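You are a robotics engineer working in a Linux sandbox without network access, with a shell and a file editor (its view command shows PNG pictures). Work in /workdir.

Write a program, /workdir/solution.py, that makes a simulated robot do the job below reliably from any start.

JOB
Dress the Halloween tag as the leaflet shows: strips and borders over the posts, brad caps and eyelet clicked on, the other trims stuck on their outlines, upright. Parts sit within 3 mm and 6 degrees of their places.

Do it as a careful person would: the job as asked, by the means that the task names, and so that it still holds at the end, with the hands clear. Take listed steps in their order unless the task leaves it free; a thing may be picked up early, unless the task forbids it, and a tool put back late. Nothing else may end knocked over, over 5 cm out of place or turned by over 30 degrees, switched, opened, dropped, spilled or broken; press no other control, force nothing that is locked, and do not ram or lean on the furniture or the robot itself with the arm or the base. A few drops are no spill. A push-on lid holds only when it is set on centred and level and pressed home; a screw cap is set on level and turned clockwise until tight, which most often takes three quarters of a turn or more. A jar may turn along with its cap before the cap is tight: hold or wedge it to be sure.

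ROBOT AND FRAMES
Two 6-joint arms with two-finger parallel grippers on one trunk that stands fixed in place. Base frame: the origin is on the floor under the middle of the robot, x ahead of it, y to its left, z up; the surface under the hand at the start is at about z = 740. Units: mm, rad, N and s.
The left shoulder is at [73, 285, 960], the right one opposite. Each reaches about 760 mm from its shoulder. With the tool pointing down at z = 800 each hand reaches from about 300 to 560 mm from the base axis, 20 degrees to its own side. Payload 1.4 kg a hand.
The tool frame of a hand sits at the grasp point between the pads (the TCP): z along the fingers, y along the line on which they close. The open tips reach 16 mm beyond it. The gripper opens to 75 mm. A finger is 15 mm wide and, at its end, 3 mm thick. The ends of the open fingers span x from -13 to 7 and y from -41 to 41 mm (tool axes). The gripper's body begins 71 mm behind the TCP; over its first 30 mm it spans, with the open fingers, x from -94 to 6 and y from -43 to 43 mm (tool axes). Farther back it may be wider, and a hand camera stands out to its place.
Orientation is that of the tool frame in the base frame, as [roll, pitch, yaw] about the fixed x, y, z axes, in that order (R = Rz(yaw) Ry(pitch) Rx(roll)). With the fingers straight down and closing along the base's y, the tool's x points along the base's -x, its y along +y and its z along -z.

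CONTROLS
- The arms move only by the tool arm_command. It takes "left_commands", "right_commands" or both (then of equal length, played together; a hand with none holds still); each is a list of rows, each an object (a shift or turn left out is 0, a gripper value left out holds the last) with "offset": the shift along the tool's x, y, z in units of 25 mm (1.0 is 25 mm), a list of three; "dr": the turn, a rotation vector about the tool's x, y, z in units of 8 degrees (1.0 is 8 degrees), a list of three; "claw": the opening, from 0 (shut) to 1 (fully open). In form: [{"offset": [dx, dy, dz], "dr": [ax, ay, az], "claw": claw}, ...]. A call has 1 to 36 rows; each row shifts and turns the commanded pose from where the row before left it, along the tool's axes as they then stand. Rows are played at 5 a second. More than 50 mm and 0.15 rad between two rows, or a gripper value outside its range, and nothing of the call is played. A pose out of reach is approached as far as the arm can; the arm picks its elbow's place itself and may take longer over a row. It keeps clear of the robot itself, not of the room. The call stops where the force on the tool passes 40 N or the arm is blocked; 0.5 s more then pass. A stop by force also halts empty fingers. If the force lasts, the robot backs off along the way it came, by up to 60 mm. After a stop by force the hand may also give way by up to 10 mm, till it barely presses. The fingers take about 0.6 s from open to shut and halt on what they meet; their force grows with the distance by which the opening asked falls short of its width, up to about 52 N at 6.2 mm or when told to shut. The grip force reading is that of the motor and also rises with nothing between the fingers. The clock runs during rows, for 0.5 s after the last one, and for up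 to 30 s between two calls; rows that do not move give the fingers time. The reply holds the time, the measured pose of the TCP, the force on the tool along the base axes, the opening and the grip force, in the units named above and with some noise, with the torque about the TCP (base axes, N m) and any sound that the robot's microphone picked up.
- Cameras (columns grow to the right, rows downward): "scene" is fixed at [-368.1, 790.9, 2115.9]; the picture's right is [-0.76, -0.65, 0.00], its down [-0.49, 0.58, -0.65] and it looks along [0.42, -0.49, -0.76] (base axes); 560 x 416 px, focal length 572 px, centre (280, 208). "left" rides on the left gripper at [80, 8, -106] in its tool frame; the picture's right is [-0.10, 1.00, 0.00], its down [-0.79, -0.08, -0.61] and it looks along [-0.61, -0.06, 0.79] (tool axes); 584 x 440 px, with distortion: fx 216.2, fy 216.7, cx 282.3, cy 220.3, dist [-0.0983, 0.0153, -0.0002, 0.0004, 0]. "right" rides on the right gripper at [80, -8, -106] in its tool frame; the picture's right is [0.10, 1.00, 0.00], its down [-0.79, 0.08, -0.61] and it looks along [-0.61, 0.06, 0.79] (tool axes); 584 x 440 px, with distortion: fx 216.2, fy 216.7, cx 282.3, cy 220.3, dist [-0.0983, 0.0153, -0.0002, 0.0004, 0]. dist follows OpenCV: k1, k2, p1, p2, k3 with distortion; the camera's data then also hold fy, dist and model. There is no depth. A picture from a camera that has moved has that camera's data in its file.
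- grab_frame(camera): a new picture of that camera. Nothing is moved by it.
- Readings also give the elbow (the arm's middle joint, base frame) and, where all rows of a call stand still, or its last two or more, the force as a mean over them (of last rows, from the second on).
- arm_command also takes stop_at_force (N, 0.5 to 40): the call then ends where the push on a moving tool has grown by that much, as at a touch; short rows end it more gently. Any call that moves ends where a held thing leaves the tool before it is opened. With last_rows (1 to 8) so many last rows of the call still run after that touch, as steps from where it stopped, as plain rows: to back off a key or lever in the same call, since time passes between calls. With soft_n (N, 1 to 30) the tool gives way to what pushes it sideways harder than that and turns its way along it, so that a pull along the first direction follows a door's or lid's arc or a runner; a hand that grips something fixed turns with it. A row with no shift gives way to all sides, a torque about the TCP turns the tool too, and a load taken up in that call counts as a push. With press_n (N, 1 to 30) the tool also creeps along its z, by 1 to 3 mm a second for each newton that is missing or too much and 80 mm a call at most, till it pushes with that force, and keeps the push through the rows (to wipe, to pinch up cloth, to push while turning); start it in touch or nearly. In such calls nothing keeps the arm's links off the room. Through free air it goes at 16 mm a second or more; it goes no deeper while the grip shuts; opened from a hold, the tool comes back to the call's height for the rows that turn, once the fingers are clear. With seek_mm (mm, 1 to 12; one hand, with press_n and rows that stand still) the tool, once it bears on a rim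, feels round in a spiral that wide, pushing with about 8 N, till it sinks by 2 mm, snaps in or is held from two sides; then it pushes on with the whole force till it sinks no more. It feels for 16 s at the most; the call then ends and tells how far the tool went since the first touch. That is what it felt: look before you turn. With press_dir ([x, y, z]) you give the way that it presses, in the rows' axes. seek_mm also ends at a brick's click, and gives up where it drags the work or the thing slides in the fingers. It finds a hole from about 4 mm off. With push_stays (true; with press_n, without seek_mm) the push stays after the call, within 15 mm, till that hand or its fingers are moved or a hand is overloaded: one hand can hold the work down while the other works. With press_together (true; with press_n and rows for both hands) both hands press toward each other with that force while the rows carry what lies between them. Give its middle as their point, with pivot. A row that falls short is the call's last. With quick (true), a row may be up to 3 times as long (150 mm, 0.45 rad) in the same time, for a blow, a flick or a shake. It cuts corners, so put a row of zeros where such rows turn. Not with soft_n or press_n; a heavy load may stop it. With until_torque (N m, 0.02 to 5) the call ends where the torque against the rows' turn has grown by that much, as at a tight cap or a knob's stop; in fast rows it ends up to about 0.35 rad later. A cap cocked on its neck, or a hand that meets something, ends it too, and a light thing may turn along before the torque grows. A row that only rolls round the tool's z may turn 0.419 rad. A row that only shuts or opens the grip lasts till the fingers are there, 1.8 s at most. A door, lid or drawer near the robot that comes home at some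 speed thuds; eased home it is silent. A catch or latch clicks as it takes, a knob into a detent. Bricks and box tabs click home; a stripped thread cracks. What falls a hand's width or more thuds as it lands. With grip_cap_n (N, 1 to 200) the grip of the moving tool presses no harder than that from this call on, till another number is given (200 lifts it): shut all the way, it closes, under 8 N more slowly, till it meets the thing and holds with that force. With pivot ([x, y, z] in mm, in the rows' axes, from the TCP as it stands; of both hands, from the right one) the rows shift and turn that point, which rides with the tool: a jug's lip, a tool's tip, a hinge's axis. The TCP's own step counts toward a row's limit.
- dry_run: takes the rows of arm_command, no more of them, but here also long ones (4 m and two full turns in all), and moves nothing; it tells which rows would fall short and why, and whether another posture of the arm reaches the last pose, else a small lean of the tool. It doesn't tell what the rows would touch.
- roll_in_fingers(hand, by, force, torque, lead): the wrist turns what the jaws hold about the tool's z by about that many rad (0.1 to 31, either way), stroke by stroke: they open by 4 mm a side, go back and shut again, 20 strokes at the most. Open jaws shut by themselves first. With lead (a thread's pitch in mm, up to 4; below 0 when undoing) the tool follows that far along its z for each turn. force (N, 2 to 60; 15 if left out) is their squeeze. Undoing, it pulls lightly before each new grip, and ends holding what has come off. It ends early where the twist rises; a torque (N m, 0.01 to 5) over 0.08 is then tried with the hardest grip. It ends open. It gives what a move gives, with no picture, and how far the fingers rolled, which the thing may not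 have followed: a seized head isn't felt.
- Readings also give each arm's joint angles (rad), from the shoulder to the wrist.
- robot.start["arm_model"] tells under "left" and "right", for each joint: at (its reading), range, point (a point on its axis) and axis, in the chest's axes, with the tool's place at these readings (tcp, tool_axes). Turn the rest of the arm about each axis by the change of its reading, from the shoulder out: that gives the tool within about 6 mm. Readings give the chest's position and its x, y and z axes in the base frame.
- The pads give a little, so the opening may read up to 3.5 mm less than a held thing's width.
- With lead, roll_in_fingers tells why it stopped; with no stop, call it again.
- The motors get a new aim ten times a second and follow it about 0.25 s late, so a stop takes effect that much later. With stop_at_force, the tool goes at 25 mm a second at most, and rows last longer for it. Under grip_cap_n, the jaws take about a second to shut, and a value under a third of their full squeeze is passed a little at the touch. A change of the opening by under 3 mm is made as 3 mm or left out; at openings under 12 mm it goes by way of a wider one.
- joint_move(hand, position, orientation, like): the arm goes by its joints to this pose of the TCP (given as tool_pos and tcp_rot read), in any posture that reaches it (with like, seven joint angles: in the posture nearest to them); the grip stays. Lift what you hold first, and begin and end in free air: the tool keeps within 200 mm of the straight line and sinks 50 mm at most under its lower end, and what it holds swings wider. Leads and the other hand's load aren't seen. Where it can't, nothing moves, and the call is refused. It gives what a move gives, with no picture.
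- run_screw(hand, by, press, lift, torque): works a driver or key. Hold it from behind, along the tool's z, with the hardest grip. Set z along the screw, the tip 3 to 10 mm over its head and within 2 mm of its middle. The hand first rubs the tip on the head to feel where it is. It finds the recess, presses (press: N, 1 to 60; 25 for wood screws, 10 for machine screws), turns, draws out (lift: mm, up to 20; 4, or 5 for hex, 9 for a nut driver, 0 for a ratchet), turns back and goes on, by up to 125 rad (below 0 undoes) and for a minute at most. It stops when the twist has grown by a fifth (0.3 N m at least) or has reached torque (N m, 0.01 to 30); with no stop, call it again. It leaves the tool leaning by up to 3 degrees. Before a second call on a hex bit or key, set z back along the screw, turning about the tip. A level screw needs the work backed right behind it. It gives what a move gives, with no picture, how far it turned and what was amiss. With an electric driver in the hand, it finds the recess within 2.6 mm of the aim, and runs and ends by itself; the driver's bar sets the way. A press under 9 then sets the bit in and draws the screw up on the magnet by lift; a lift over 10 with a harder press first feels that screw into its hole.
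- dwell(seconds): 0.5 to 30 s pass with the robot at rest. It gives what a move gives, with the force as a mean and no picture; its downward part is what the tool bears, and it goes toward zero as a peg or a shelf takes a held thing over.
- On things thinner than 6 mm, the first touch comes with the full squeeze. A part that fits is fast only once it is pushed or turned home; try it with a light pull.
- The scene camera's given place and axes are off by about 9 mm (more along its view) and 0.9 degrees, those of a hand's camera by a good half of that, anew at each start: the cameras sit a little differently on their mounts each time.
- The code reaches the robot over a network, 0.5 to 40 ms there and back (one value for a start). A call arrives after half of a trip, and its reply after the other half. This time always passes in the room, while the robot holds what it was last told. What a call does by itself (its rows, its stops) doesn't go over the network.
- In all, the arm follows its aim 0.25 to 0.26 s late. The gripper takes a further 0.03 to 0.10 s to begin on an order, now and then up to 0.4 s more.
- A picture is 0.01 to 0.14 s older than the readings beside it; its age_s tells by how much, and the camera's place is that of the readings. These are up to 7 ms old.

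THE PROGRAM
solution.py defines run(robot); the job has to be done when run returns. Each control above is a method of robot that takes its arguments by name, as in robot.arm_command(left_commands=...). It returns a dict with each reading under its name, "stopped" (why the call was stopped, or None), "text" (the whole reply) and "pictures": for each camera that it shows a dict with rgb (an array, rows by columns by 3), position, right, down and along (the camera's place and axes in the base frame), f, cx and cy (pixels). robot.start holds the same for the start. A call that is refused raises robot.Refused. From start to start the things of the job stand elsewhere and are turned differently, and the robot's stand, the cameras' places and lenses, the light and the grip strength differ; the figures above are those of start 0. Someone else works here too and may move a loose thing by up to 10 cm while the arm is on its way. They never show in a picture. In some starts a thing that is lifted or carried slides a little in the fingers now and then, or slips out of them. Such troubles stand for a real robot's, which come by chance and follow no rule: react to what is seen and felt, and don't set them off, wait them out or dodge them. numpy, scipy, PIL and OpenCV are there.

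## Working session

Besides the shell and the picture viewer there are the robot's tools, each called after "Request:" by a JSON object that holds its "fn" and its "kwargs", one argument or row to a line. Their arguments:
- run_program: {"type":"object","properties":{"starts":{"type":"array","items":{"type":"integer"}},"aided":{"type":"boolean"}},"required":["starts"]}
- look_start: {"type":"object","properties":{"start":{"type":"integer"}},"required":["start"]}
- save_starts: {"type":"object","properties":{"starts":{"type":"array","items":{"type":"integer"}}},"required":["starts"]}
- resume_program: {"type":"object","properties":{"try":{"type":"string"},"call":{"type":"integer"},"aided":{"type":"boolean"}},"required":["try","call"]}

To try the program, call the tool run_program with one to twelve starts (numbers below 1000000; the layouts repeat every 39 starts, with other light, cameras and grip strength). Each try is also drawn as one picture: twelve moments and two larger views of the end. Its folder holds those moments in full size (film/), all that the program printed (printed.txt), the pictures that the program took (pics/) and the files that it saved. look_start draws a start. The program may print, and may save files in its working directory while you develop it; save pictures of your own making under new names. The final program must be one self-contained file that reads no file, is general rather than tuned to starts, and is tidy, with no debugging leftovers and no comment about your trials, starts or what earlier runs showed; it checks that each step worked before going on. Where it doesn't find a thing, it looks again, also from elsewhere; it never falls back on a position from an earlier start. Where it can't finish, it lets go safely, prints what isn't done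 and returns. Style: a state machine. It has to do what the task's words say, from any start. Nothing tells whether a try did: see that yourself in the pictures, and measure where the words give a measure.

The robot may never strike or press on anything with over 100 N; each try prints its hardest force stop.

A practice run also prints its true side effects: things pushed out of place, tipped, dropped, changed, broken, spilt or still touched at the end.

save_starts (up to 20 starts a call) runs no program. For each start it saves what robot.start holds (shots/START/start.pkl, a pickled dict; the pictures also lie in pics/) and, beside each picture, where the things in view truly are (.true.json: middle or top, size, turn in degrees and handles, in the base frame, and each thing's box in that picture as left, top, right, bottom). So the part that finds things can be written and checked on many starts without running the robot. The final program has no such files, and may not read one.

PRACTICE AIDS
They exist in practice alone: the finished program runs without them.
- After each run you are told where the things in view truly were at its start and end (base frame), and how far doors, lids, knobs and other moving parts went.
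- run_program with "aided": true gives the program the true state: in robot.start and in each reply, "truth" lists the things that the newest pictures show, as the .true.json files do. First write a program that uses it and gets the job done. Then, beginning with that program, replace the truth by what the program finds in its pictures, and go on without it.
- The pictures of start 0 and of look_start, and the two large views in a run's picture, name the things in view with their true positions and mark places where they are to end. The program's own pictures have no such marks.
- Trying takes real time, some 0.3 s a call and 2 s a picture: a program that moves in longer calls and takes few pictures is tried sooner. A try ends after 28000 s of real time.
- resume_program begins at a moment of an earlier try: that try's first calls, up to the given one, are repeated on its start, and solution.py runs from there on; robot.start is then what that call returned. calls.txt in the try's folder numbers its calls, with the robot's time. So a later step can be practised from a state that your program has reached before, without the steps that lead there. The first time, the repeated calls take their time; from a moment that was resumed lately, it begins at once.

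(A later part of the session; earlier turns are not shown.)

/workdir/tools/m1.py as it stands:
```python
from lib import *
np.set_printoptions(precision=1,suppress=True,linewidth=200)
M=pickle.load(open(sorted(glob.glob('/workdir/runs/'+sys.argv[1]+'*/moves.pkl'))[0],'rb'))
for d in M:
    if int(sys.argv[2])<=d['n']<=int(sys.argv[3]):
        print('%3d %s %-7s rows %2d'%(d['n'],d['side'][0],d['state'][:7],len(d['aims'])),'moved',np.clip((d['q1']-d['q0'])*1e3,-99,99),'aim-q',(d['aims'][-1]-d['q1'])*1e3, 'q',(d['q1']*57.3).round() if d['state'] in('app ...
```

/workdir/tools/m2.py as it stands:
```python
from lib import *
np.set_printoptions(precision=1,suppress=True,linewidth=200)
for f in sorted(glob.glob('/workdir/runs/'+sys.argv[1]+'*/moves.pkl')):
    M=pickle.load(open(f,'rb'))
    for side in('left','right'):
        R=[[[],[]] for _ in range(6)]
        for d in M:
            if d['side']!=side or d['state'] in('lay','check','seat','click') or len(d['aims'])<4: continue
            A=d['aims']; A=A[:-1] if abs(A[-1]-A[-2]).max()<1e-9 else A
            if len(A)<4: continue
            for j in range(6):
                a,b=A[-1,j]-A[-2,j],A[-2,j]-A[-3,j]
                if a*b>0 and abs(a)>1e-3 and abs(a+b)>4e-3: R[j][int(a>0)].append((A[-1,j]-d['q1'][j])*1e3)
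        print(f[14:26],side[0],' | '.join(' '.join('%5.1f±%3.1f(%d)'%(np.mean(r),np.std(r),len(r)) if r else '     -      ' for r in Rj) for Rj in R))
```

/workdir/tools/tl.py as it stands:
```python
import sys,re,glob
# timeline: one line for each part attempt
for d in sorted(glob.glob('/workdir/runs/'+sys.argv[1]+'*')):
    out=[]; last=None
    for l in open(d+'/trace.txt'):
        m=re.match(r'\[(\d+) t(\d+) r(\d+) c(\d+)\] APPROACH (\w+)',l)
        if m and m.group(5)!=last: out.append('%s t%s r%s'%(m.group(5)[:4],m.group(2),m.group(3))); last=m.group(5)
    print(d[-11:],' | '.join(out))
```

```bash
cd /workdir/tools && python m2.py 031; python m2.py 032; python tl.py 031; cat ../runs/031_start0/trace.txt | sed -n 1,140p | cut -c1-200
```

```text
032_start0/m l  -3.6±2.9(2)   2.9±1.3(5) | -20.9±7.2(8)   7.8±3.6(7) |   0.9±7.3(8)   6.7±6.9(7) |  -7.2±5.6(8)  -3.0±7.4(9) |  -6.2±0.4(3)   5.2±0.0(1) |  -5.0±3.2(5)   6.3±0.1(2)
032_start0/m r  -6.1±0.6(2)   3.4±1.0(5) |  -8.1±2.9(4)   9.5±1.7(3) |  -4.9±3.2(4)   1.1±2.0(3) |  -2.4±2.4(3)   3.2±2.3(4) |  -4.3±1.2(3)   4.7±0.8(2) |  -6.6±3.9(5)   4.6±3.9(2)
032_start117 l  -4.1±0.3(2)   2.5±0.9(4) | -11.7±3.3(2)  11.2±2.1(4) |  -7.5±1.5(3)   4.9±0.3(3) |  -4.3±1.3(3)   1.5±3.4(3) |  -5.7±0.5(3)   6.6±0.0(1) |  -5.2±1.3(4)   5.4±2.5(2)
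032_start117 r  -5.1±2.0(2)   3.3±1.0(5) | -14.9±4.3(11)  12.7±4.6(8) |  -6.9±5.4(10)   6.0±4.7(6) |  -4.3±4.8(10)   4.3±4.0(10) |  -5.1±1.8(4)   4.7±1.1(2) |  -4.4±2.8(5)   4.6±3.4(3)
032_start156 l  -3.0±2.2(2)   3.6±1.5(4) | -12.7±0.6(2)   9.6±7.3(4) |  -5.9±10.4(3)   6.0±3.1(3) |  -7.6±1.5(3)   5.3±7.9(3) |  -6.4±1.5(3)   6.3±0.0(1) |  -5.1±2.2(4)   5.2±0.1(2)
032_start156 r  -2.9±0.0(1)   2.9±0.8(5) | -15.9±4.4(9)  10.7±2.9(7) |  -2.1±5.8(8)   9.5±3.9(5) | -11.9±4.1(8)  -0.7±5.2(9) |  -6.1±2.2(3)   5.5±0.9(2) |  -5.8±1.8(4)   7.6±0.7(2)
032_start273 l  -3.8±0.9(2)   3.3±1.0(4) |  -9.9±0.0(1)   9.8±5.3(4) |  -8.9±2.1(3)   5.9±4.4(3) |  -5.0±1.3(3)   3.1±1.1(3) |  -6.7±0.9(3)   8.5±0.0(1) |  -6.2±2.0(4)   8.9±3.8(2)
032_start273 r  -2.5±1.2(2)   2.6±0.5(5) | -17.4±4.6(11)   7.9±1.7(8) |  -1.1±4.2(9)   9.3±5.7(8) |  -7.9±4.4(10)   1.4±3.3(10) |  -3.6±2.3(3)   4.0±0.6(2) |  -3.5±3.1(5)   2.5±1.8(3)
032_start39/ l  -5.4±0.7(2)   2.2±2.1(5) | -14.9±7.8(9)   9.9±4.9(8) |  -4.0±10.1(9)   4.8±5.6(7) |  -8.0±6.4(9)   1.1±6.6(9) |  -7.9±0.2(3)   3.8±0.0(1) |  -6.0±1.8(5)   4.6±2.2(2)
032_start39/ r  -6.5±5.5(2)   2.1±1.3(5) |  -7.2±4.8(4)  11.8±2.7(3) |  -9.9±5.8(4)   6.3±2.4(3) |  -6.7±0.5(3)   6.9±3.4(4) |  -6.2±4.5(3)   5.1±1.1(2) |  -7.4±4.4(5)   5.1±0.5(2)
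032_start78/ l  -6.0±2.4(2)   4.6±2.5(5) | -17.3±7.9(7)  10.2±2.1(7) |  -2.8±12.7(10)   5.5±3.3(7) |  -4.9±3.9(8)   0.3±8.4(9) |  -5.6±2.5(3)   7.4±0.0(1) |  -5.8±2.5(6)   5.2±1.1(2)
032_start78/ r  -4.0±2.9(2)   1.8±1.6(5) | -10.4±6.8(4)   7.2±0.1(3) |  -4.3±4.3(4)   9.6±3.1(3) |  -6.2±1.5(3)   4.8±1.6(4) |  -4.0±1.5(4)   5.8±0.3(2) |  -4.4±2.5(5)   3.6±0.7(2)
/031_start0 stri t49 r68 | bone t118 r198 | pump t151 r254 | brad t191 r320 | cat t372 r643 | bat t418 r813 | pois t463 r1632 | veno t598 r1961
/031_start1 stri t47 r65 | bone t138 r208 | pump t374 r704 | brad t676 r1239 | cat t842 r1502 | bat t903 r1773
/031_start2 stri t72 r96 | bone t162 r239 | pump t208 r311 | brad t550 r1023
031_start20 stri t54 r73 | bone t135 r198 | pump t180 r273 | brad t247 r397 | cat t448 r798 | bat t531 r1029 | pois t598 r2048
/031_start3 stri t120 r161 | bone t205 r294 | pump t262 r398 | brad t373 r558 | cat t1007 r1404
/031_start5 stri t47 r63 | bone t145 r230 | pump t192 r301 | brad t240 r375 | cat t422 r711 | bat t485 r1018
/031_start6 stri t52 r73 | bone t129 r192 | pump t183 r287 | brad t232 r378 | cat t409 r676 | bat t452 r854 | pois t487 r1610
/031_start7 stri t70 r100 | bone t153 r235 | pump t197 r317 | brad t254 r425 | cat t562 r930
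[0 t0 r0 c0] WAKE 
   look #5 l tag=0.91/412 d[ 0.3 -1.6  0.9] tool [-70.1 149.6 141.4] -10/-5/0
   look #8 l tag=0.84/306 d[-0.8  0.3  0.4] tool [-99.3 170.4  80.9] -85/5/0
   look #11 l tag=0.91/613 d[ 0.8  1.6 -0.6] tool [ 1.5 32.3 52.5] -60/20/0
   look #14 l tag=0.91/574 d[-0.2  0.7 -0.4] tool [-20.5  31.   53.7] 0/15/0
   look #17 l tag=0.92/529 d[ 0.4 -1.1 -1.6] tool [-40.6   9.6  54.1] -35/-10/15
   look #22 r tag=0.92/412 d[ 4.  -1.  -0.3] tool [ -66.7 -151.7  138.3] 10/-5/0
   look #25 r tag=0.87/329 d[-2.4 -0.7  0.3] tool [-101.5 -169.5   81.4] 85/5/0
   look #28 r tag=0.91/613 d[-1.9  0.3 -0.7] tool [ -2.5 -30.9  52.5] 60/19/0
   look #31 r tag=0.92/586 d[-0.3  0.4 -0.2] tool [-21.4 -30.8  53.6] 0/15/0
   look #34 r tag=0.92/544 d[ 0.4  0.6 -0.8] tool [-38.4  -9.1  55.4] 35/-10/-15
[34 t45 r61 c4] CHOOSE bra(-103,-148,0) bra(-56,-158,0) ora(-6,-180,0) bra(-105,-206,0) eye(-123,-297,91) pur(-37,-297,0) gre(5,-268,0)
[34 t45 r61 c4] SEARCH 
   look #37 r tag=0.84/551 d[0.6 0.7 0.2] tool [-122.3 -280.9   56. ] 5/-10/0
[37 t49 r68 c5] CHOOSE bra(-103,-148,0) bra(-56,-158,0) ora(-6,-180,0) bra(-105,-206,0) eye(-123,-296,92) pur(-38,-298,0) gre(5,-268,0) bra(-77,-400,0)
[37 t49 r68 c5] APPROACH strip right at [   0.  -105.    17.1] 0/0/0 gap 28 cost 2.5 to POSTS [-12. -50.   0.]
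   look #40 r tag=0.92/591 d[ 0.2 -0.5 -0. ] tool [  -0.5 -106.5   38.1] 0/0/0
     confirm True strip [   0.  -105.1    3.1] lean 0 yaw -0 TRUE-est [-0.   0.1 -0.6] yaw -90 tilt 0
[40 t52 r73 c5] GRIP 
     steer 0: [0.7 0.8] -> [0.7 0.8]
     steer 0: [0.6 0.5] -> [0.6 0.5]
   look #43 r tag=0.91/544 d[-0.2  0.3  0.6] tool [   0.7 -104.7   17.5] 0/0/0
     fit strip 0.89/0.87/123 moved [0.1 0.1 0.2] -> [   0.1 -105.     3.2] lean 0.3 yaw -0.0
     steer 0: [0.7 0.3] -> [0.7 0.3]
   look #47 r tag=0.92/606 d[-0.1  0.  -0.3] tool [  -0.7 -104.9   36. ] 0/0/0
     fit strip 0.80/0.80/76 moved [1.5 0.  1.7] -> [   0.2 -104.9   23.3] lean 0.3 yaw 0.0
     hold True [-0.9  0.  12.7] anchors [  88.2 -104.9   23.7  -87.8 -104.9   23. ] gap 13.4 TRUE-est [-0.1 -0.1  0.2] yaw -90 tilt 0
[47 t62 r88 c6] CARRY 
   look #50 r tag=0.89/421 d[ 0.3 -0.2  0.4] tool [-13.2 -50.9  36.1] 0/-1/0
     fit strip 0.81/0.77/77 moved [ 0.1 -0.   0.4] -> [-12.4 -50.9  23.8] lean 0.4 yaw 0.2
     hold True [-1.   0.  12.2] anchors [  75.6  -50.6   23.2 -100.4  -51.2   24.4] gap 13.4 TRUE-est [ 0.3 -0.1  0.7] yaw -90 tilt 0
[50 t64 r94 c6] SEAT goal [-12.  -50.    2.5] 0/0/0 open 21
     steer 0: [0.5 0.5] -> [0.5 0.5]
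   look #52 r tag=0.89/423 d[-0.2 -0.1  0.1] tool [-12.7 -50.5  25.7] 0/-1/0
     fit strip 0.83/0.77/79 moved [ 0.  -0.   0.1] -> [-11.9 -50.5  13.5] lean 0.5 yaw 0.2
     hold True [-1.  -0.  12.2] anchors [ 76.1 -50.3  12.8 -99.9 -50.8  14.3] gap 13.4 TRUE-est [-0.1  0.5 -0. ] yaw -90 tilt 0
     steer 1: [0.8 1. ] -> [0.3 0.8]
   look #55 r tag=0.87/399 d[-0.4  0.2  0.1] tool [-12.5 -50.2  14.7] 0/0/0
     fit strip 0.83/0.83/79 moved [-0.1 -0.   0.2] -> [-12.1 -50.1   2.8] lean 0.3 yaw 0.1
     hold True [-0.9 -0.1 12. ] anchors [  75.9  -49.9    3.3 -100.1  -50.3    2.3] gap 13.4 TRUE-est [ 0.1  0.1 -0.3] yaw -90 tilt 0
[55 t70 r108 c6] RELEASE 
[59 t76 r117 c6] CHECK 
   look #60 r tag=0.90/464 d[-0.3 -0.3 -0.4] tool [-15.6 -52.3  42.2] 0/-1/-1
     fit strip 0.84/0.78/130 moved [-0.1 -0.1  0.6] -> [-12.1 -50.1   0.6] lean 0.4 yaw 0.1
     fault strip 0.21 TRUE-est [ 0.1  0.1 -1.1] yaw -90 tilt 0
[60 t76 r118 c6] CHOOSE bra(-103,-148,0) bra(-57,-159,0) ora(-7,-181,0) bra(-105,-206,0) eye(-123,-296,92) pur(-38,-298,0) gre(5,-268,0) bra(-77,-400,0)
[60 t76 r118 c6] APPROACH strip left at [  0.  105.   17.1] 0/0/0 gap 28 cost 2.8 to POSTS [-12.  50.   0.]
   look #65 l tag=0.91/477 d[0.3 0.8 0.1] tool [ -1.9 106.2  39.7] 0/0/0
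     confirm True strip [ -0.1 104.7   3.1] lean 0 yaw 0 TRUE-est [ 0.1  0.3 -0.6] yaw -90 tilt 0
[65 t84 r128 c6] GRIP 
     steer 0: [1.6 0.4] -> [1.6 0.4]
     steer 0: [0.8 0.2] -> [0.8 0.2]
   look #68 l tag=0.89/430 d[-0.1 -0.2 -0.2] tool [  0.5 104.3  17.6] 0/0/0
     fit strip 0.89/0.87/108 moved [0.  0.1 0.1] -> [ -0.  104.8   3.3] lean 0.2 yaw -0.0
     steer 0: [0.8 0.4] -> [0.8 0.4]
   look #72 l tag=0.91/500 d[-0.9 -0.7 -0.5] tool [ -0.4 103.9  39.2] 0/0/0
     fit strip 0.78/0.78/68 moved [ 0.4 -0.   0.9] -> [ -0.5 103.9  25.7] lean 0.5 yaw 0.2
     hold True [ 0.1 -0.  13.5] anchors [ 87.5 104.2  26.5 -88.5 103.5  24.9] gap 13.4 TRUE-est [0.5 0.1 0.8] yaw -90 tilt 0
[72 t94 r145 c7] CARRY 
   look #75 l tag=0.88/335 d[0.2 0.3 0.1] tool [-11.9  51.1  37.3] 0/0/0
     fit strip 0.79/0.77/68 moved [0.2 0.  0.2] -> [-12.   51.1  24. ] lean 0.4 yaw -0.1
     hold True [-0.   0.  13.4] anchors [  76.    50.9   23.5 -100.    51.3   24.4] gap 13.4 TRUE-est [-0.  -0.1  0.5] yaw -90 tilt 0
[75 t96 r150 c7] SEAT goal [-12.   50.    1.6] 0/0/0 open 21
     steer 4: [0.8 1.3] -> [1.1 1.5]
   look #81 l tag=0.87/321 d[ 0.3  0.8 -0. ] tool [-12.   49.8  28.3] 0/0/0
     fit strip 0.79/0.77/68 moved [ 0.  -0.1  0.1] -> [-12.   49.8  15. ] lean 0.4 yaw 0.1
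     hold True [-0.1 -0.1 13.3] anchors [  76.    49.9   14.7 -100.    49.6   15.3] gap 13.4 TRUE-est [-0.   0.2  0.5] yaw -90 tilt 0
     steer 6: [0.4 2. ] -> [0.4 0.2]
   look #89 l tag=0.85/310 d[0.1 0.8 1.1] tool [-12.2  48.8  20.5] 0/0/0
     fit strip 0.79/0.77/68 moved [-0.   0.   0.1] -> [-12.1  49.5   8.4] lean 0.4 yaw 0.0
     hold True [-0.  -0.  13.1] anchors [  75.9   49.5    9.  -100.1   49.5    7.9] gap 13.4 TRUE-est [0.1 0.5 0.1] yaw -90 tilt 0
   look #91 l tag=0.87/312 d[ 0.5 -0.1 -0.1] tool [-13.1  50.6  15.6] 0/0/1
     fit strip 0.81/0.81/70 moved [0.  0.  0.3] -> [-12.6  50.5   2.6] lean 1.0 yaw 0.1
     hold True [-0.  -0.  12.8] anchors [  75.4   50.6    3.7 -100.6   50.4    1.6] gap 13.4 TRUE-est [-0.4  0.5 -0.1] yaw -90 tilt 1
[91 t112 r184 c7] RELEASE 
[95 t118 r195 c7] CHECK 
   look #96 l tag=0.89/390 d[ 0.5  1.5 -0.5] tool [-15.9  53.9  44.2] 0/0/1
     fit strip 0.81/0.70/126 moved [-0.5 -0.2  1.1] -> [-12.5  49.8   1.1] lean 0.9 yaw -0.0
     fault strip 0.33 TRUE-est [-0.5 -0.7 -1.6] yaw -90 tilt 0
[96 t118 r198 c7] CHOOSE 
[96 t118 r198 c7] APPROACH bone border left at [ 35.  230.8  18.2] -90/16/0 gap 34 cost 3.2 to POSTS [76.  0.  3.]
   look #99 l tag=0.70/92 d[-1.5 -1.  -0.8] tool [ 33.7 229.4  39.3] -90/16/0
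     confirm True bone border [ 34.9 231.6   3.1] lean 0 yaw 0 TRUE-est [ 0.1 -1.6 -0.6] yaw -90 tilt 0
[99 t124 r205 c8] GRIP 
     steer 0: [1.  0.2] -> [1.  0.2]
     steer 0: [0.6 0.6] -> [0.6 0.6]
   look #102 l tag=None tool [ 35.3 232.9  17.5] -90/16/0
     fit bone border 0.79/0.79/190 moved [ 0.   1.  -0.3] -> [ 34.9 232.6   2.8] lean 0.3 yaw 0.0
     steer 1: [0.6 0.8] -> [1.4 0. ]
   look #107 l tag=0.70/43 d[-0.5 -0.2 -0.3] tool [ 32.7 234.3  37.7] -90/16/0
     fit bone border 0.83/0.81/181 moved [ 0.  -1.  -0.8] -> [ 32.6 233.7  21.7] lean 0.5 yaw -0.2
     hold True [ 3.8  0.  15.6] anchors [ 32.7 283.7  21.9  32.4 183.7  21.5] gap 19.1 TRUE-est [-0.6 -1.7 -0.2] yaw -90 tilt 0
[107 t134 r222 c8] CARRY 
   look #110 l tag=0.92/461 d[-1.3  0.3  0.3] tool [74.5  1.8 42.4] -90/16/0
     fit bone border 0.74/0.73/163 moved [-0.  -0.2 -0.2] -> [74.4  0.9 26.2] lean 0.2 yaw -0.2
     hold True [ 3.7 -0.  15.8] anchors [ 74.6  50.9  26.2  74.2 -49.1  26.1] gap 19.1 TRUE-est [-0.4 -0.9 -0.7] yaw -90 tilt 0
[110 t138 r229 c8] SEAT goal [76.   0.   4.5] -90/16/0 open 27
     steer 3: [2.9 1.5] -> [0.8 0.6]
   look #115 l tag=0.92/439 d[-1.4 -1.1  0. ] tool [76.1  0.9 29.8] -90/16/0
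     fit bone border 0.73/0.71/159 moved [-0.  -0.1 -0. ] -> [76.  -0.  13.5] lean 0.3 yaw -0.1
     hold True [ 3.6 -0.1 15.9] anchors [ 76.1  50.   13.5  75.9 -50.   13.6] gap 19.1 TRUE-est [ 0. -1. -0.] yaw -90 tilt 0
     steer 0: [0.1 0.3] -> [0.1 0.3]
   look #117 l tag=0.90/428 d[-0.4 -0.3  0.3] tool [76.8  1.2 23.7] -90/16/0
     fit bone border 0.68/0.69/150 moved [ 0.  0. -0.] -> [76.3  0.   7.8] lean 0.2 yaw -0.0
     fit bone border 0.69/0.69/151 moved [-0.  0. -0.] -> [76.3  0.   7.7] lean 0.2 yaw -0.0
     hold True [ 3.7 -0.1 15.9] anchors [ 76.4  50.    7.8  76.3 -50.    7.7] gap 19.1 TRUE-est [-0.3 -1.  -0.3] yaw -90 tilt 0
[117 t146 r245 c8] RELEASE 
[121 t151 r253 c8] CHECK 
   look #122 l tag=0.92/478 d[-1.2 -0.3 -0.7] tool [74.4  2.6 48.5] -90/15/-1
     fit bone border 0.64/0.63/153 moved [0.2 0.  0.4] -> [76.2  0.   3.4] lean 0.5 yaw -0.1
     fault bone border 0.1 TRUE-est [-0.2 -1.  -0.9] yaw -90 tilt 0
[122 t151 r254 c8] CHOOSE 
[122 t151 r254 c9] APPROACH pumpkin border left at [100.  239.   16.9] -90/0/0 gap 43 cost 2.9 to POSTS [-100.    0.    3.]
   look #125 l tag=None tool [100.1 239.9  36.7] -90/0/0
     confirm True pumpkin border [100.6 233.1   3. ] lean 0 yaw 0 TRUE-est [-0.6 -3.1 -0.5] yaw -90 tilt 0
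[125 t154 r259 c9] GRIP 
     steer 4: [3.4 2. ] -> [2.4 1.1]
     steer 4: [1.7 0.3] -> [1.3 1.4]
   look #136 l tag=None tool [101.9 242.2  18.3] -90/0/0
     fit pumpkin border 0.90/0.89/155 moved [ 0.3 -0.5  0.2] -> [101.  232.5   3.2] lean 0.3 yaw 0.0
     steer 4: [1.1 1.5] -> [0.8 1. ]
   look #144 l tag=None tool [100.7 242.3  36.1] -90/0/-1
     fit pumpkin border 0.82/0.78/141 moved [-0.5 -1.7  1.1] -> [100.  232.3  22.3] lean 0.8 yaw -0.1
     hold True [-10.1  -0.5  13.8] anchors [100.1 282.3  21.8 100.  182.3  22.8] gap 28.2 TRUE-est [-0.  -1.3  0.2] yaw -90 tilt 7
[144 t175 r287 c9] CARRY 
   look #147 l tag=0.89/405 d[-0.2 -0.5  0.3] tool [-99.5  11.2  40.5] -90/-1/-1
     fit pumpkin border 0.77/0.76/133 moved [-0. -0.  0.] -> [-100.5    1.3   26.7] lean 0.4 yaw -0.4
     hold True [-10.1  -0.6  13.7] anchors [-100.1   51.3   26.8 -100.9  -48.7   26.5] gap 28.2 TRUE-est [ 0.5 -0.3  0.8] yaw -91 tilt 7
[147 t178 r293 c9] SEAT goal [-100.     0.     4.5] -90/-1/-2 open 36
     steer 1: [1.1 1. ] -> [0.5 0.5]
   look #150 l tag=0.89/391 d[-1.4 -0.7  0. ] tool [-99.7  10.3  27.7] -90/-1/-2
     fit pumpkin border 0.80/0.78/138 moved [ 0. -0.  0.] -> [-100.7    0.4   13.9] lean 0.3 yaw -0.5
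     hold True [-10.1  -0.5  13.7] anchors [-100.2   50.4   14.1 -101.2  -49.6   13.6] gap 28.2 TRUE-est [-0.3 -0.4  1.6] yaw -91 tilt 7
     steer 1: [1.2 0.8] -> [0.4 0.3]
   look #153 l tag=0.88/378 d[-0.3 -0.4  0.4] tool [-98.7  10.2  20.2] -90/0/-2
     fit pumpkin border 0.82/0.79/141 moved [0.1 0.  0.1] -> [-99.9  -0.2   7. ] lean 1.0 yaw -0.3
     hold True [-10.1  -0.5  13.6] anchors [ -99.6   49.8    6.9 -100.2  -50.2    7. ] gap 28.2 TRUE-est [-0.1  0.2  1.5] yaw -90 tilt 7
[153 t185 r309 c9] RELEASE 
[157 t191 r318 c9] CHECK 
   look #158 l tag=0.91/426 d[-0.4 -0.4 -0.2] tool [-100.5   12.2   48.9] -90/-1/-2
```

```bash
cd /workdir/tools && python m1.py 032_start273 0 200; python m1.py 032_start0 0 200
```

```text
  1 r wake    rows 10 moved [-99.  -99.   99.  -99.   11.2 -99. ] aim-q [-3.7 -6.7  4.6 -2.6 -6.8 -2. ] q 
  3 l wake    rows  9 moved [-99.   99.   99.  -99.  -45.8 -99. ] aim-q [-2.9  5.9 11.5 -6.4 -7.9 -8.7] q 
  6 l wake    rows 19 moved [ 99.  -99.   99.  -99.  -37.3 -99. ] aim-q [ 1.8 -9.9  5.5 -5.4 -4.3 -3.1] q 
  9 l wake    rows 10 moved [ 58.6  99.  -99.  -99.  -50.   99. ] aim-q [  4.4  15.3 -10.2  -3.3  -5.7   5.1] q 
 12 l wake    rows 16 moved [ 51.3  22.4 -59.   99.   99.   99. ] aim-q [  3.9 -11.3   0.6   1.8   8.5  12.7] q 
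 15 l wake    rows 14 moved [ 99.   99.  -99.   99.   34.6 -99. ] aim-q [  2.9  14.7 -10.6   4.5   5.1  -6.4] q 
 18 l wake    rows 22 moved [-99. -99.  99. -99. -99. -99.] aim-q [-4.7  3.1 -5.9  3.1 -6.5 -6.5] q 
 20 r wake    rows 12 moved [ 99.   99.  -99.   16.8 -51.6  99. ] aim-q [ 2.2  6.9 -6.3  5.1 -0.9 -2.5] q 
 23 r wake    rows 19 moved [ 99.  -99.   99.  -99.  -48.1 -99. ] aim-q [  2.6 -11.2   8.4  -8.4  -2.6  -4.8] q 
 26 r wake    rows 10 moved [ 91.3  99.  -99.  -99.  -71.6  99. ] aim-q [  2.4   7.5  -2.6 -10.7  -3.2   4.5] q 
 29 r wake    rows 16 moved [ 44.2  10.1 -32.5  99.   99.   99. ] aim-q [  2.2 -14.5   1.7   2.8   3.4   3. ] q 
 32 r wake    rows 12 moved [ 99.   99.  -99.   99.   59.1 -99. ] aim-q [ 3.5 12.3 -8.1  7.7  4.6  0.4] q 
 35 r approac rows 12 moved [-99.  -58.6  99.  -99.  -99.  -44.6] aim-q [-1.3  7.2 -0.2 -5.4 -6.6  0.1] q [11. 58. 62. 63. 89. 13.]
 37 r grip    rows  2 moved [-2.4  4.  -1.6  0.7  5.5 -0.5] aim-q [ -3.1   5.3   8.7 -13.    1.2  -7.2] q 
 38 r grip    rows  9 moved [  0.4  29.1  21.5 -53.5  -3.4  -1.6] aim-q [-0.2  7.6  9.2 -8.7 -0.7 -2.5] q 
 40 r grip    rows  3 moved [ 0.8  3.9  4.3 -3.5  2.1 -2. ] aim-q [-0.6  2.4  5.6 -5.3 -1.6 -0.8] q 
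 41 r recover rows  3 moved [ 1.2  1.   1.5 -5.2  1.6  1.2] aim-q [-1.8  1.4  4.1 -0.  -3.2 -2. ] q 
 42 r recover rows  6 moved [ -0.  -19.4 -19.8  46.5   0.3  -0.1] aim-q [ -0.4 -19.7  -3.7   4.   -0.3  -0.4] q 
 44 r approac rows 28 moved [ 99.  -99.   99.  -99.   -4.4 -99. ] aim-q [  0.1 -18.    9.3  -6.6  -0.1  -8.8] q [ 17.  50.  76.  56.  89. -70.]
 46 r grip    rows  2 moved [  2.7  -3.9   9.2 -10.3   5.3  -0.9] aim-q [  3.1 -10.6  10.2  -8.7   8.4  -6.9] q 
 47 r grip    rows  9 moved [ -0.3  36.1  24.  -50.5  -0.1  -4.3] aim-q [ 1.3  8.1  4.7 -8.2  5.2  0.8] q 
 48 r grip    rows  2 moved [ 0.2 -1.5 -8.4  0.1 -0.8  2.2] aim-q [ 0.1 -1.9  0.9  1.1  3.7 -0.9] q 
 49 r grip    rows  2 moved [-0.6 -0.2  2.8  4.7 -0.5 -0.6] aim-q [-1.1  3.1  5.1 -3.5 -0.   0.3] q 
 50 r grip    rows  2 moved [ 0.8  0.1 -1.1  1.  -0.   0.8] aim-q [-1.7  2.8  4.8 -7.3 -1.3 -7.5] q 
 51 r grip    rows  2 moved [ 0.1 -0.2  0.8 -0.6 -0.   0.1] aim-q [-2.2  3.8  4.5 -6.2 -0.9 -7.5] q 
 53 r grip    rows  2 moved [-0.  -4.7  7.8 -1.3  0.9 -1.9] aim-q [-3.5  6.6 -1.2  2.6  1.   0.6] q 
 54 r grip    rows  2 moved [-1.6  0.8 -0.2 -4.  -0.7 -5.6] aim-q [-1.6  3.4  6.4 -3.5 -0.2 -2. ] q 
 55 r grip    rows  2 moved [ 0.7  0.5 -0.5  1.  -0.3 -0.3] aim-q [-1.4  1.5  6.4 -1.4 -0.7  3.5] q 
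 56 r grip    rows  3 moved [-0.6 -1.5  4.2 -2.8 -0.1  3.4] aim-q [-0.7  3.   2.1  1.4 -0.6  0.1] q 
 57 r grip    rows  5 moved [  0.7  -8.2 -11.8  25.4   0.2  -0.3] aim-q [ -0.9 -17.8   0.8  -0.5  -0.2   0.1] q 
 58 r grip    rows  5 moved [  0.3 -21.6 -14.2  36.5   1.9   0.4] aim-q [ -0.3 -21.6   4.6  -2.7   4.4   3.1] q 
 61 r carry   rows 15 moved [ 99.   41.2 -95.3  27.  -23.9  99. ] aim-q [ 2.  13.  -1.1  0.4 -2.9  4.4] q [ 47.  53.  70.  58.  88. -41.]
 63 r lay     rows 10 moved [  1.8  32.1  14.2 -44.9  -4.9   0.5] aim-q [ -1.1  13.7   8.   -7.8 -10.6  -2.9] q 
 64 r lay     rows  2 moved [-0.8 -1.2  2.  -1.  -2.8 -0.9] aim-q [ 2.2  7.9  7.4 -7.3 -2.5 -3.2] q 
 65 r lay     rows  2 moved [ 0.5  1.7 -2.8  2.7  1.3  0.5] aim-q [  0.7   5.1  12.1 -11.4  -6.   -5.2] q 
 66 r lay     rows  2 moved [-0.1 -0.1  0.7 -0.5  0.  -0.1] aim-q [ 1.4  6.8  8.5 -8.  -4.9 -4.3] q 
 67 r lay     rows  2 moved [ 1.2 -2.2  3.  -2.4 -1.3  1.2] aim-q [ 0.3  8.5  5.8 -5.8 -3.6 -5.1] q 
 69 r lay     rows  2 moved [ 0.9 -3.3  5.1  0.1  0.1  0.5] aim-q [ 1.2  9.1  4.3 -6.1 -4.9 -4.9] q 
 70 r lay     rows  2 moved [-1.5  1.4 -1.   1.7 -2.2 -5.6] aim-q [  2.2   6.2  10.4 -12.   -2.5  -2.6] q 
 71 r lay     rows  2 moved [ 0.2 -1.1  1.6 -0.6 -0.   0.2] aim-q [ 1.8  7.4  6.6 -8.8 -5.  -4.2] q 
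 72 r lay     rows  2 moved [ 0.1  0.6 -0.4 -0.3 -0.   0.1] aim-q [ 1.4  6.1  8.7 -9.8 -5.  -5.3] q 
 73 r lay     rows  2 moved [-0.1 -0.3  0.6 -0.3  0.  -0.1] aim-q [ 1.4  6.3  7.4 -8.7 -4.3 -4.2] q 
 74 r lay     rows  2 moved [-0.2  0.3 -0.6  0.3  0.  -0.2] aim-q [ 1.6  5.8  8.5 -9.3 -4.5 -4. ] q 
 75 r lay     rows  8 moved [ 1.4 10.2 -4.6 -5.6 -0.   1.4] aim-q [-0.7 13.9  1.  -1.7 -3.3 -0.6] q 
 77 r lay     rows  3 moved [ -3.4  -0.8 -15.3  23.   -5.5  -0.8] aim-q [ 3.3  2.1  4.5 -0.6 -1.1 -3. ] q 
 78 r lay     rows  2 moved [ 0.7 -0.5  5.4 -2.2 -3.  -1.5] aim-q [ 1.9  6.5  5.1 -2.  -1.2 -0.6] q 
 80 r lay     rows  2 moved [-2.  -4.6  7.6  3.5 -0.8 -1.5] aim-q [-0.1  6.5 -0.8 -1.1  2.4 -1.7] q 
 81 r lay     rows  2 moved [ 1.5  0.4 -0.1 -1.5  1.6 -3.4] aim-q [-0.7  4.6  5.2 -8.8 -3.9 -4.7] q 
 82 r lay     rows  2 moved [ 1.1 -0.2  0.5 -0.3 -0.   1.1] aim-q [-1.3  4.5  4.6 -8.3 -1.5 -5.6] q 
 83 r lay     rows  2 moved [-0.8  0.4 -0.4  0.   0.  -0.8] aim-q [-1.   3.8  5.6 -8.6 -0.3 -5.6] q 
 84 r lay     rows  2 moved [ 0.7  0.5 -0.6  0.  -0.   0.7] aim-q [-1.1  3.4  5.4 -8.  -1.2 -5.1] q 
 85 r lay     rows  2 moved [-0.4 -0.5  0.5 -0.   0.  -0.4] aim-q [-1.   4.   4.1 -7.3 -0.1 -4.4] q 
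 86 r lay     rows  7 moved [ 1.  13.3 -9.6 -1.3  3.3  1.1] aim-q [ 0.5 10.   3.9 -6.6  2.1  2.1] q 
 88 r lay     rows  3 moved [ 0.8 -3.6 -6.9 17.8 -0.3  0.6] aim-q [  1.1 -14.2   8.1  -3.8  -2.1   2.5] q 
 90 r lay     rows  2 moved [ 0.6 -2.2 -4.2 14.7 -0.3  0.3] aim-q [ 0.1  2.1  7.7 -8.8 -0.1  3.3] q 
 91 r lay     rows  2 moved [-0.1  0.1  2.3 -4.5 -4.5 -7.3] aim-q [-0.5  8.5  7.  -8.7  0.7 -1.2] q 
 92 r lay     rows  2 moved [-0.8 -0.4  0.1 -6.   1.1  0.2] aim-q [-1.5  6.2  7.8 -3.2 -1.7 -2.3] q 
 93 r lay     rows  2 moved [ 0.   1.2  1.3 -1.  -1.5 -1. ] aim-q [-0.3  3.8  7.9 -2.6 -0.4  4.8] q 
 94 r lay     rows  2 moved [-0.1 -0.3  0.7  3.7  0.9  5. ] aim-q [-0.7  2.8  6.2 -3.6 -1.   0.9] q 
 95 r lay     rows  2 moved [ 0.5  0.1  0.1 -5.9  0.4  0.5] aim-q [-0.6  3.5  5.9 -0.8 -1.5 -2.6] q 
 96 r lay     rows  7 moved [ 2.1  1.6  0.8 -4.2  5.1  0.3] aim-q [ -0.4   4.2  16.1 -13.    0.7   3.8] q 
 98 r lay     rows  6 moved [-0.1  4.1  5.3 -8.3 -2.9  0.1] aim-q [ 0.1 11.5  1.9 -4.7 -3.5 -0.9] q 
 99 r release rows  1 moved [ 0.5  0.2 -1.3  3.3  0.6 -1.4] aim-q [-0.5 -0.2  1.3 -3.3 -0.6  1.4] q 
100 r release rows  3 moved [-0.3  0.4 -1.3  0.8  0.  -0.3] aim-q [-0.2 -0.7  2.6 -4.1 -0.6  1.7] q 
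101 r release rows  6 moved [ -1.4 -11.6 -17.6  34.2   0.3   0.7] aim-q [  0.9 -19.8   1.8   0.9  -0.3  -1.2] q 
102 r release rows  6 moved [ -1.5 -22.9 -33.2  63.2  -0.4  -1.4] aim-q [  0.6 -21.3   0.6   1.5   0.4   0.5] q 
106 r release rows  3 moved [  6.9 -20.3  93.1 -99.   16.4  10.3] aim-q [  4.2 -16.4  11.9  -5.7   8.3   2.6] q 
107 r release rows  7 moved [ -1.1  18.4   6.  -22.8   1.3  -1. ] aim-q [  3.7   7.6  18.1 -14.3   4.3  -0.3] q 
109 r release rows  4 moved [  1.1 -30.9 -21.4  60.3   3.   -0.8] aim-q [  3.  -22.4   5.4  -3.5   1.9  -0.2] q 
112 r release rows  3 moved [  3.   10.3  13.3 -27.9  -1.3   1.6] aim-q [  3.8   5.5  20.7 -17.7  -1.1   6.4] q 
113 r release rows  8 moved [ -0.5  18.6  14.7 -34.6   1.5  -0.5] aim-q [  2.3   6.2  18.1 -14.3  -1.    4.5] q 
115 r release rows  4 moved [-2.   0.7  1.  -1.2 -2.2 -0. ] aim-q [  2.   45.6  20.9 -34.5 -19.7  -1.4] q 
116 r release rows  4 moved [  3.7 -37.1 -20.1  59.    4.1  -0.2] aim-q [  1.6 -18.3   3.2  -1.   -2.1   5.5] q 
  1 r wake    rows 10 moved [-99.  -99.   99.  -99.    9.5 -70.7] aim-q [ -5.5  -4.9  -0.6  -1.   -3.  -10.4] q 
  3 l wake    rows 10 moved [-99.  -36.   99.  -99.  -63.6 -99. ] aim-q [-0.7 10.7  4.1 -6.2 -5.7 -2.7] q 
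  6 l wake    rows 19 moved [ 99. -99.  99. -99. -37. -99.] aim-q [ 2.4 -9.8  3.6 -3.  -1.3 -1.5] q 
  9 l wake    rows 10 moved [ 59.5  99.  -99.  -99.  -45.9  99. ] aim-q [ 4.1  3.6  1.9 -9.6 -6.2  6.5] q 
 12 l wake    rows 16 moved [ 50.2  16.8 -45.5  99.   99.   99. ] aim-q [  2.9 -14.   -1.   10.8   5.2   6.2] q 
 15 l wake    rows 14 moved [ 99.   99.  -99.   99.   28.4 -99. ] aim-q [ 4.2 11.3 -4.8  3.4  9.8 -3.5] q 
 18 l wake    rows 22 moved [-99. -99.  99. -99. -99. -99.] aim-q [-6.5  2.  -2.6  0.1 -6.6 -6.5] q 
 20 r wake    rows 12 moved [ 99.   99.  -99.   19.2 -46.6  99. ] aim-q [ 4.3 10.8 -9.6  4.3 -2.7 -0.2] q 
 23 r wake    rows 19 moved [ 99. -99.  99. -99. -53. -99.] aim-q [ 2.8 -9.7  4.  -5.9 -3.9 -4.5] q 
 26 r wake    rows 10 moved [ 93.7  99.  -99.  -99.  -69.7  99. ] aim-q [ 3.5  7.1 -5.9 -0.4 -4.7  8.4] q 
 29 r wake    rows 16 moved [ 45.7   8.5 -33.4  99.   99.   99. ] aim-q [  1.8 -12.1  -0.    6.3   3.9   0.7] q 
 32 r wake    rows 12 moved [ 99.   99.  -99.   99.   57.8 -99. ] aim-q [  4.4  10.5  -1.3   0.    5.5 -10.4] q 
 35 r approac rows 19 moved [-99. -99.  99. -99. -99. -99.] aim-q [-6.7 -5.8 -2.8  2.3 -5.4 -7.7] q [-19. -13. 119.  65.  90.   8.]
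 37 l approac rows 27 moved [ 99.   99.   99.  -99.   36.4 -99. ] aim-q [  0.8  12.  -12.4  -1.3   2.5 -10.5] q [ 23.  24. 121.  35.  89. -65.]
 39 l grip    rows  2 moved [ 0.8 13.6 -4.  -5.4  0.5 -2.4] aim-q [ -0.    8.4  -3.8 -11.6   1.9  -5.6] q 
 40 l grip    rows  2 moved [ 2.9 -0.7 -8.6  2.1  1.1 -0. ] aim-q [-3.1 -0.6  0.6 -8.6  0.7 -6. ] q 
 41 l grip    rows  9 moved [ -1.8  51.4  20.3 -71.2  -1.3   1.1] aim-q [ -1.3   7.5   9.4 -10.5   0.4  -2.5] q 
 43 l grip    rows  3 moved [ 4.9  1.6  4.7 -8.6 -0.1  3.5] aim-q [-1.2  5.   6.  -3.3  0.9 -0.5] q 
 44 l grip    rows  5 moved [ -2.  -18.7 -10.7  32.1  -1.2  -0.1] aim-q [  1.5 -15.4   0.    0.9   1.2  -0.5] q 
 45 l grip    rows  5 moved [ -3.1 -43.6 -11.3  57.6   1.   -3.2] aim-q [ -1.1 -17.6   0.7  -4.6   3.1  -3.9] q 
 48 l carry   rows 22 moved [ 99.   99.  -99.   99.   -5.7  99. ] aim-q [ 2.8  0.3 -1.5  1.7  4.4  2.1] q [ 44.  65.  48.  67.  88. -45.]
 50 l lay     rows  8 moved [ -0.1  30.8   5.2 -36.2  -0.9   3.2] aim-q [ 2.2  7.   4.  -7.2  1.7  0.1] q 
 51 l lay     rows  2 moved [ 1.6 -0.8 -8.4  5.  -1.4 -1.4] aim-q [ 1.2 -3.3  0.4 -2.8  2.1  0.8] q 
 53 l lay     rows  2 moved [ 2.3  2.1 -3.1  1.3  0.6  2.6] aim-q [-0.8  0.   5.2 -7.9 -2.4 -2.5] q 
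 54 l lay     rows  6 moved [-0.8  0.1 -0.4 -6.9  0.   0.3] aim-q [ -0.   -1.4  18.8 -15.    0.9  -1.6] q 
 56 l lay     rows  6 moved [ 1.2  0.2  7.4 -4.  -2.3  2.1] aim-q [-1.2  5.6 -4.6  0.9 -0.3 -2.2] q 
 57 l release rows  1 moved [-0.4  1.6 -7.   7.5 -0.7 -0.4] aim-q [ 0.4 -1.6  7.  -7.5  0.7  0.4] q 
 58 l release rows  3 moved [ 0.1 -0.9  1.2 -5.2  0.7 -1.8] aim-q [ 0.3 -0.7  5.9 -2.4 -0.   2.2] q 
 59 l release rows  6 moved [ -0.9  -2.1 -25.7  40.5  -0.    1.9] aim-q [  0.5 -25.    4.5  -4.1   0.   -2.4] q 
 60 l release rows  6 moved [ -0.7  -6.8 -59.2  76.6   0.7  -1.8] aim-q [ -0.2 -28.2  13.7  -8.1  -0.7   0.7] q 
 64 l release rows  3 moved [  2.9 -18.4  84.2 -96.2   6.6   6.6] aim-q [  3.4 -14.2   5.7  -0.8   3.5   1.4] q 
 65 l release rows  7 moved [  2.4  16.7   7.4 -19.8  -1.4  -1.7] aim-q [ -0.6   7.2  15.5 -13.   -0.2  -1.1] q 
 67 l release rows  4 moved [ -2.4 -18.4 -36.7  69.4  -0.   -0.6] aim-q [  0.3 -25.6   6.3  -9.1   0.6  -1. ] q 
 70 l release rows  3 moved [  5.    5.2  17.1 -38.1  -0.1   2.9] aim-q [ 0.4  5.2 12.2 -9.4  4.1  4. ] q 
 71 l release rows  8 moved [ -0.8  17.2  12.3 -25.9   0.7  -0.8] aim-q [ -1.    6.3  17.  -15.5   1.7   1.7] q 
 73 l release rows  4 moved [  0.5  12.5 -24.3  18.2  -0.7   0.4] aim-q [ -0.5   4.7  32.5 -27.4  -7.   -0.6] q 
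 74 l release rows  4 moved [ -3.1 -26.  -29.5  55.5   0.   -1.1] aim-q [  1.2 -31.4  25.8 -15.9   3.1   2.2] q 
```

```bash
cd /workdir && cat dev/e10.py dev/e11.py dev/e12.py | cut -c1-220; cat tools/c1.py tools/c2.py | cut -c1-200; ls runs | head -40 | tr '\n' ' '
```

```text
import os,re
REC=[]
def jm(arm,aim,what):
    T=links(arm.sign,aim)[0]; t=arm.reply['t']; q0,a0=arm.q.copy(),arm.aim.copy()
    try: arm.note(arm.robot.joint_move(hand=arm.side,position=T[:3,3].tolist(),orientation=Rotation.from_matrix(T[:3,:3]).as_euler('xyz').tolist())); arm.aim=aim.copy()
    except arm.robot.Refused as e: print('refused',what,arm.pose[:3,3],str(e)[:200])
    REC.append(dict(what=what,side=arm.side,q0=q0,a0=a0,q=arm.q.copy(),a=arm.aim.copy(),n=round((arm.reply['t']-t)*10))); return q0
def err(arm,pose): return arm.pose[:3,3]+arm.pose[:3,2]*TIP-carry(pose,(0,0,TIP))
H=np.array([4,12.5,3.5,2.5,6,5])*1e-3
def run(robot):
    n=int(re.search(r'start(\d+)',os.getcwd()).group(1)); mode=n%2; rng=np.random.default_rng(n//4)
    L,R=Arm(robot,'left'),Arm(robot,'right'); out=[]
    wake(L,robot); wake(R,robot)
    try:
      for arm,other in ((L,R),(R,L)):
        park(other); s=-arm.sign
        for k in range(7):
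            while True:
                pose=P((rng.uniform(-120,90),s*rng.uniform(-50,250),45),-s*rng.choice([0,40,90]),rng.choice([0,10,20,35])); q=arm.joints_for(pose)
                if q is not None and (q>JOINT_LOW+.1).all() and (q<JOINT_HIGH-.1).all() and q[2]>.7: break
            try: move(arm,shifted(pose,EZ*9),via=60)
            except RuntimeError: continue
            es=[err(arm,shifted(pose,EZ*9))]; bias=np.zeros(6)
            def go(pose,what):
                nonlocal bias
                goal=arm.joints_for(pose); miss=goal-arm.q; way=np.where(abs(miss)>.7e-3,np.sign(miss),0)
                aim=goal+way*H+(bias if mode else 0)-(0 if what=='steer' else 0)*miss
                q0=jm(arm,aim,what); es.append(err(arm,pose))
                if what=='steer': bias+=.6*(goal-arm.q)*(way!=0)
            go(pose,'sink')
            for t in range(5): go(pose,'steer')
            go(shifted(pose,-EZ*2.5),'last')
            out.append(es)
      if n==1:
        park(L); move(R,P((0,-80,100),0,10),shake=True); look(R,'x',60); move(R,P((-10,0,50),0,10),shake=True); look(R,'x')
        for z in (30,24,20,18,17,16,15): jm(R,R.joints_for(P((-10,0,z),0,10))+H*(0,1,0,0,0,0),'low'); print(z,R.pose[:3,3],REC[-1]['n'])
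        move(R,P((-10,0,50),0,10))
    finally: pickle.dump((REC,out),open('ctl.pkl','wb'))
    E=np.array(out); print('mode',mode,'side',np.sqrt((E[...,:2]**2).sum(-1).mean(0)),'z',np.sqrt((E[...,2]**2).mean(0)))
np.set_printoptions(precision=1,suppress=True,linewidth=220,formatter={'float':lambda v:'%6.1f'%v})
def jm(arm,aim):
    T=links(arm.sign,aim)[0]; t=arm.reply['t']
    arm.note(arm.robot.joint_move(hand=arm.side,position=T[:3,3].tolist(),orientation=Rotation.from_matrix(T[:3,:3]).as_euler('xyz').tolist())); arm.aim=aim.copy(); return arm.reply['t']-t
def run(robot):
    R=Arm(robot,'right'); wake(R,robot)
    move(R,P((0,-120,60),20,15),shake=True); base=R.q.copy(); print(base.round(2).tolist())
    u=np.array([1,1,1,-1,1,1])*1e-3
    for k in (0,15,20,22,24,26,28,28,28,10,0,-2,-4,-6,-6,-20,-22):
        q0=R.q.copy(); dt=jm(R,base+u*k); print('jm',k,'%.1f'%dt,'dq',(R.q-q0)*1e3,'lag',(R.aim-R.q)*1e3,R.reply['stopped'])
    print(R.reply['text'][:600])
    for k in (0,15,20,22,24,26,28,28.01,28.02,28.03,10,0,-2,-4,-6):
        q0=R.q.copy(); R.play([base+u*k]); print('row',k,'dq',(R.q-q0)*1e3,'lag',(R.aim-R.q)*1e3)
import pickle,os,re,sys,time
np.set_printoptions(precision=1,suppress=True,linewidth=200)
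LOG=[]
def P(p,yaw=0,tilt=0,roll=0): return frame(p,tool_turn(yaw*DEG,tilt*DEG,roll*DEG))
def rec(arm,view,tag,**k):
    LOG.append(dict(side=arm.side,tag=tag,rgb=view.rgb.astype(np.uint8),focal=view.focal,centre=view.centre,dist=view.dist,pose=view.pose.copy(),q=arm.q.copy(),gap=arm.gap,tool=arm.pose,mount=arm.mount(),**k))
def look(arm,tag,search=False,v=None,**k):
    v=v or arm.snap(); before=v.pose.copy(); f=arm.see_tag(v,search); rec(arm,v,tag,tagfit=f and (f.score,f.count),before=before,**k); return f
def go(arm,pose,gap=None,check=True):
    rel=Relief(FIXTURES+[prism(ring(5),0,18)],arm.base())
    for k in range(12):
        if arm.joints_for(pose,.06) is not None and rel.room(pose,gap or arm.gap)>3:
            g=route(arm,rel,arm.pose,pose,max(arm.gap,gap or 0))
            if g and arm.allows(g):
                ok=arm.follow(g,gap,rest=1)
                if not ok: print('STOP',arm.reply['stopped'])
                return True
            elif g: print('not allowed',arm.side,(inv(arm.base())@pose)[:3,3],arm.robot.dry_run(**{arm.side+'_commands':[arm.row(a,b) for a,b in zip([arm.aim]+g[::-1-len(g)//36][::-1],g[::-1-len(g)//36][::-1])]})['text']
            else: print('no route',arm.side,arm.pose[:3,3],pose[:3,3])
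        if not check: return False
        home=carry(arm.base(),(350,-220*arm.sign,880)); pose=shifted(pose,unit(home-pose[:3,3])*18)
    return False
def park(arm): go(arm,arm.base()@P((250,-480*arm.sign,960),-25*arm.sign,10))
def run(robot):
    n=int(re.search(r'start(\d+)',os.getcwd()).group(1)); sys.path.insert(0,'/workdir/tools')
    from lay import LAY,ORG
    things=[(t['name'],np.array(t['centre'])-ORG[n%39],t) for t in LAY[n%39]]
    L,R=Arm(robot,'left'),Arm(robot,'right')
    try:
        for arm in (L,R):
            ok=arm.see_fingers(robot.start['pictures'][arm.side]); v=View(robot.start['pictures'][arm.side]); v.pose=arm.camera(); v.blockers=hand_blockers(arm.pose,75)
            arm.seen=look(arm,'start',200,v) is not None; print(arm.side,ok,arm.seen,end='; ')
        for arm,other in ((R,L),(L,R)):
            park(other); s=-arm.sign
            if not arm.seen:
                for b,yaw in (((340,150*s,920),-25*s),((380,200*s,900),-60*s),((340,40*s,920),0)):
                    go(arm,arm.base()@P(b,yaw,10))
                    if look(arm,'seek',200): break
            for k,(p,y,t,r) in enumerate((((-70,150*s,140),-10*s,-5,0),((-100,170*s,80),-85*s,5,0),((0,30*s,55),-60*s,20,0),((-20,30*s,55),0,15,0),((-40,10*s,55),-35*s,-10,15*s))):
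                go(arm,P(p,y,t,r)); look(arm,'cal',60 if k<2 else False)
            if arm is R:
                for p,y,t in (((-110,-260,100),-65,-5),((60,-300,100),0,15)):
                    go(arm,P(p,y,t)); look(arm,'extra')
                todo=[x for x in things if x[0] in('brad cap','tufted eyelet') or x[0]=='paper rosette']
            else: todo=[x for x in things if x[0] in('chipboard bat',)]
            for name,c,t in sorted(todo,key=lambda x:x[1][1]):
                b=carry(inv(arm.base()),c); h=math.degrees(math.atan2(b[1]+300*arm.sign,b[0]-60))
                for dy,tl in ((20,10),(20,25),(60,10),(-60,10),(0,40),(90,0),(-90,0)):
                    Rm=tool_turn((h+dy)*DEG,tl*DEG)
                    if go(arm,frame(c+EZ*28-Rm@(0,0,11),Rm),36,False): look(arm,'over '+name,true=c,thing=t); break
                else: print('cannot see',name,b)
    finally: pickle.dump(LOG,open('log.pkl','wb'))
    print('tag fits',[d['tagfit'][1] if d['tagfit'] else 0 for d in LOG])
exec(open('/workdir/tools/lib.py').read())
np.set_printoptions(precision=1,suppress=True,linewidth=220,formatter={'float':lambda v:'%6.1f'%v})
REC,out=pickle.load(open(glob.glob('/workdir/runs/%s/ctl.pkl'%sys.argv[1])[0],'rb'))
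a,b=int(sys.argv[2]),int(sys.argv[3])
for k,r in enumerate(REC[a*7:b*7]):
    if k%7==0: print(r['side'],'q',np.round(r['q0'],2).tolist(),'err0',out[a+k//7][0])
    print('%5s n%d'%(r['what'],r['n']),'da',(r['a']-r['a0'])*1e3,'dq',(r['q']-r['q0'])*1e3,'lag',(r['a']-r['q'])*1e3,'e',out[a+k//7][k%7+1])
exec(open('/workdir/tools/lib.py').read())
np.set_printoptions(precision=2,suppress=True,linewidth=220)
D=[]
for s in (1,2,5,6):
    REC,out=pickle.load(open(f'/workdir/runs/026_start{s}/ctl.pkl','rb'))
    for k,r in enumerate(REC):
        if r['what']!='low': r['s']=s; r['g']=(s,k//7); D.append(r)
dq=np.array([r['q']-r['q0'] for r in D])*1e3; lag=np.array([r['a']-r['q'] for r in D])*1e3; da=np.array([r['a']-r['a0'] for r in D])*1e3; Q=np.array([r['q'] for r in D]); W=np.array([weight_on_joints(
steer=np.array([r['what']=='steer' for r in D])
for j in range(6):
    for sg in (1,-1):
        for nm,m0 in (('steer',steer),('other',~steer)):
            m=m0&(dq[:,j]*sg>1.5)
            if m.sum()<5: continue
            line='j%d %+d %s n%3d lag %.1f sd %.1f'%(j,sg,nm,m.sum(),lag[m,j].mean(),lag[m,j].std())
            X=np.c_[np.ones(m.sum()),dq[m,j],da[m,j],W[m,min(max(j-1,0),2)]]; b=np.linalg.lstsq(X,lag[m,j],rcond=None)[0]; line+=' | b %s sd %.1f'%(b,(lag[m,j]-X@b).std())
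            line+=' | by arm '+' '.join('%.1f'%lag[m&np.array([r['s']==s and r['side']==sd for r in D]),j].mean() for s in (1,2,5,6) for sd in ('left','right') if (m&np.array([r['s']==s and r['side']=
            print(line)
002_start1 004_start0 005_start0 006_start0 007_start0 007_start1 007_start39 008_start0 008_start1 008_start39 009_start0 010_start0 010_start1 011_start0 012_start0 013_start0 014_start0 015_start0 016_start0 017_start0 018_start0 019_start0 020_start0 021_start0 022_start0 023_start0 023_start117 023_start156 023_start195 023_start234 023_start273 023_start39 023_start78 024_start0 024_start1 024_start2 024_start3 025_start1 026_start1 026_start2 
```

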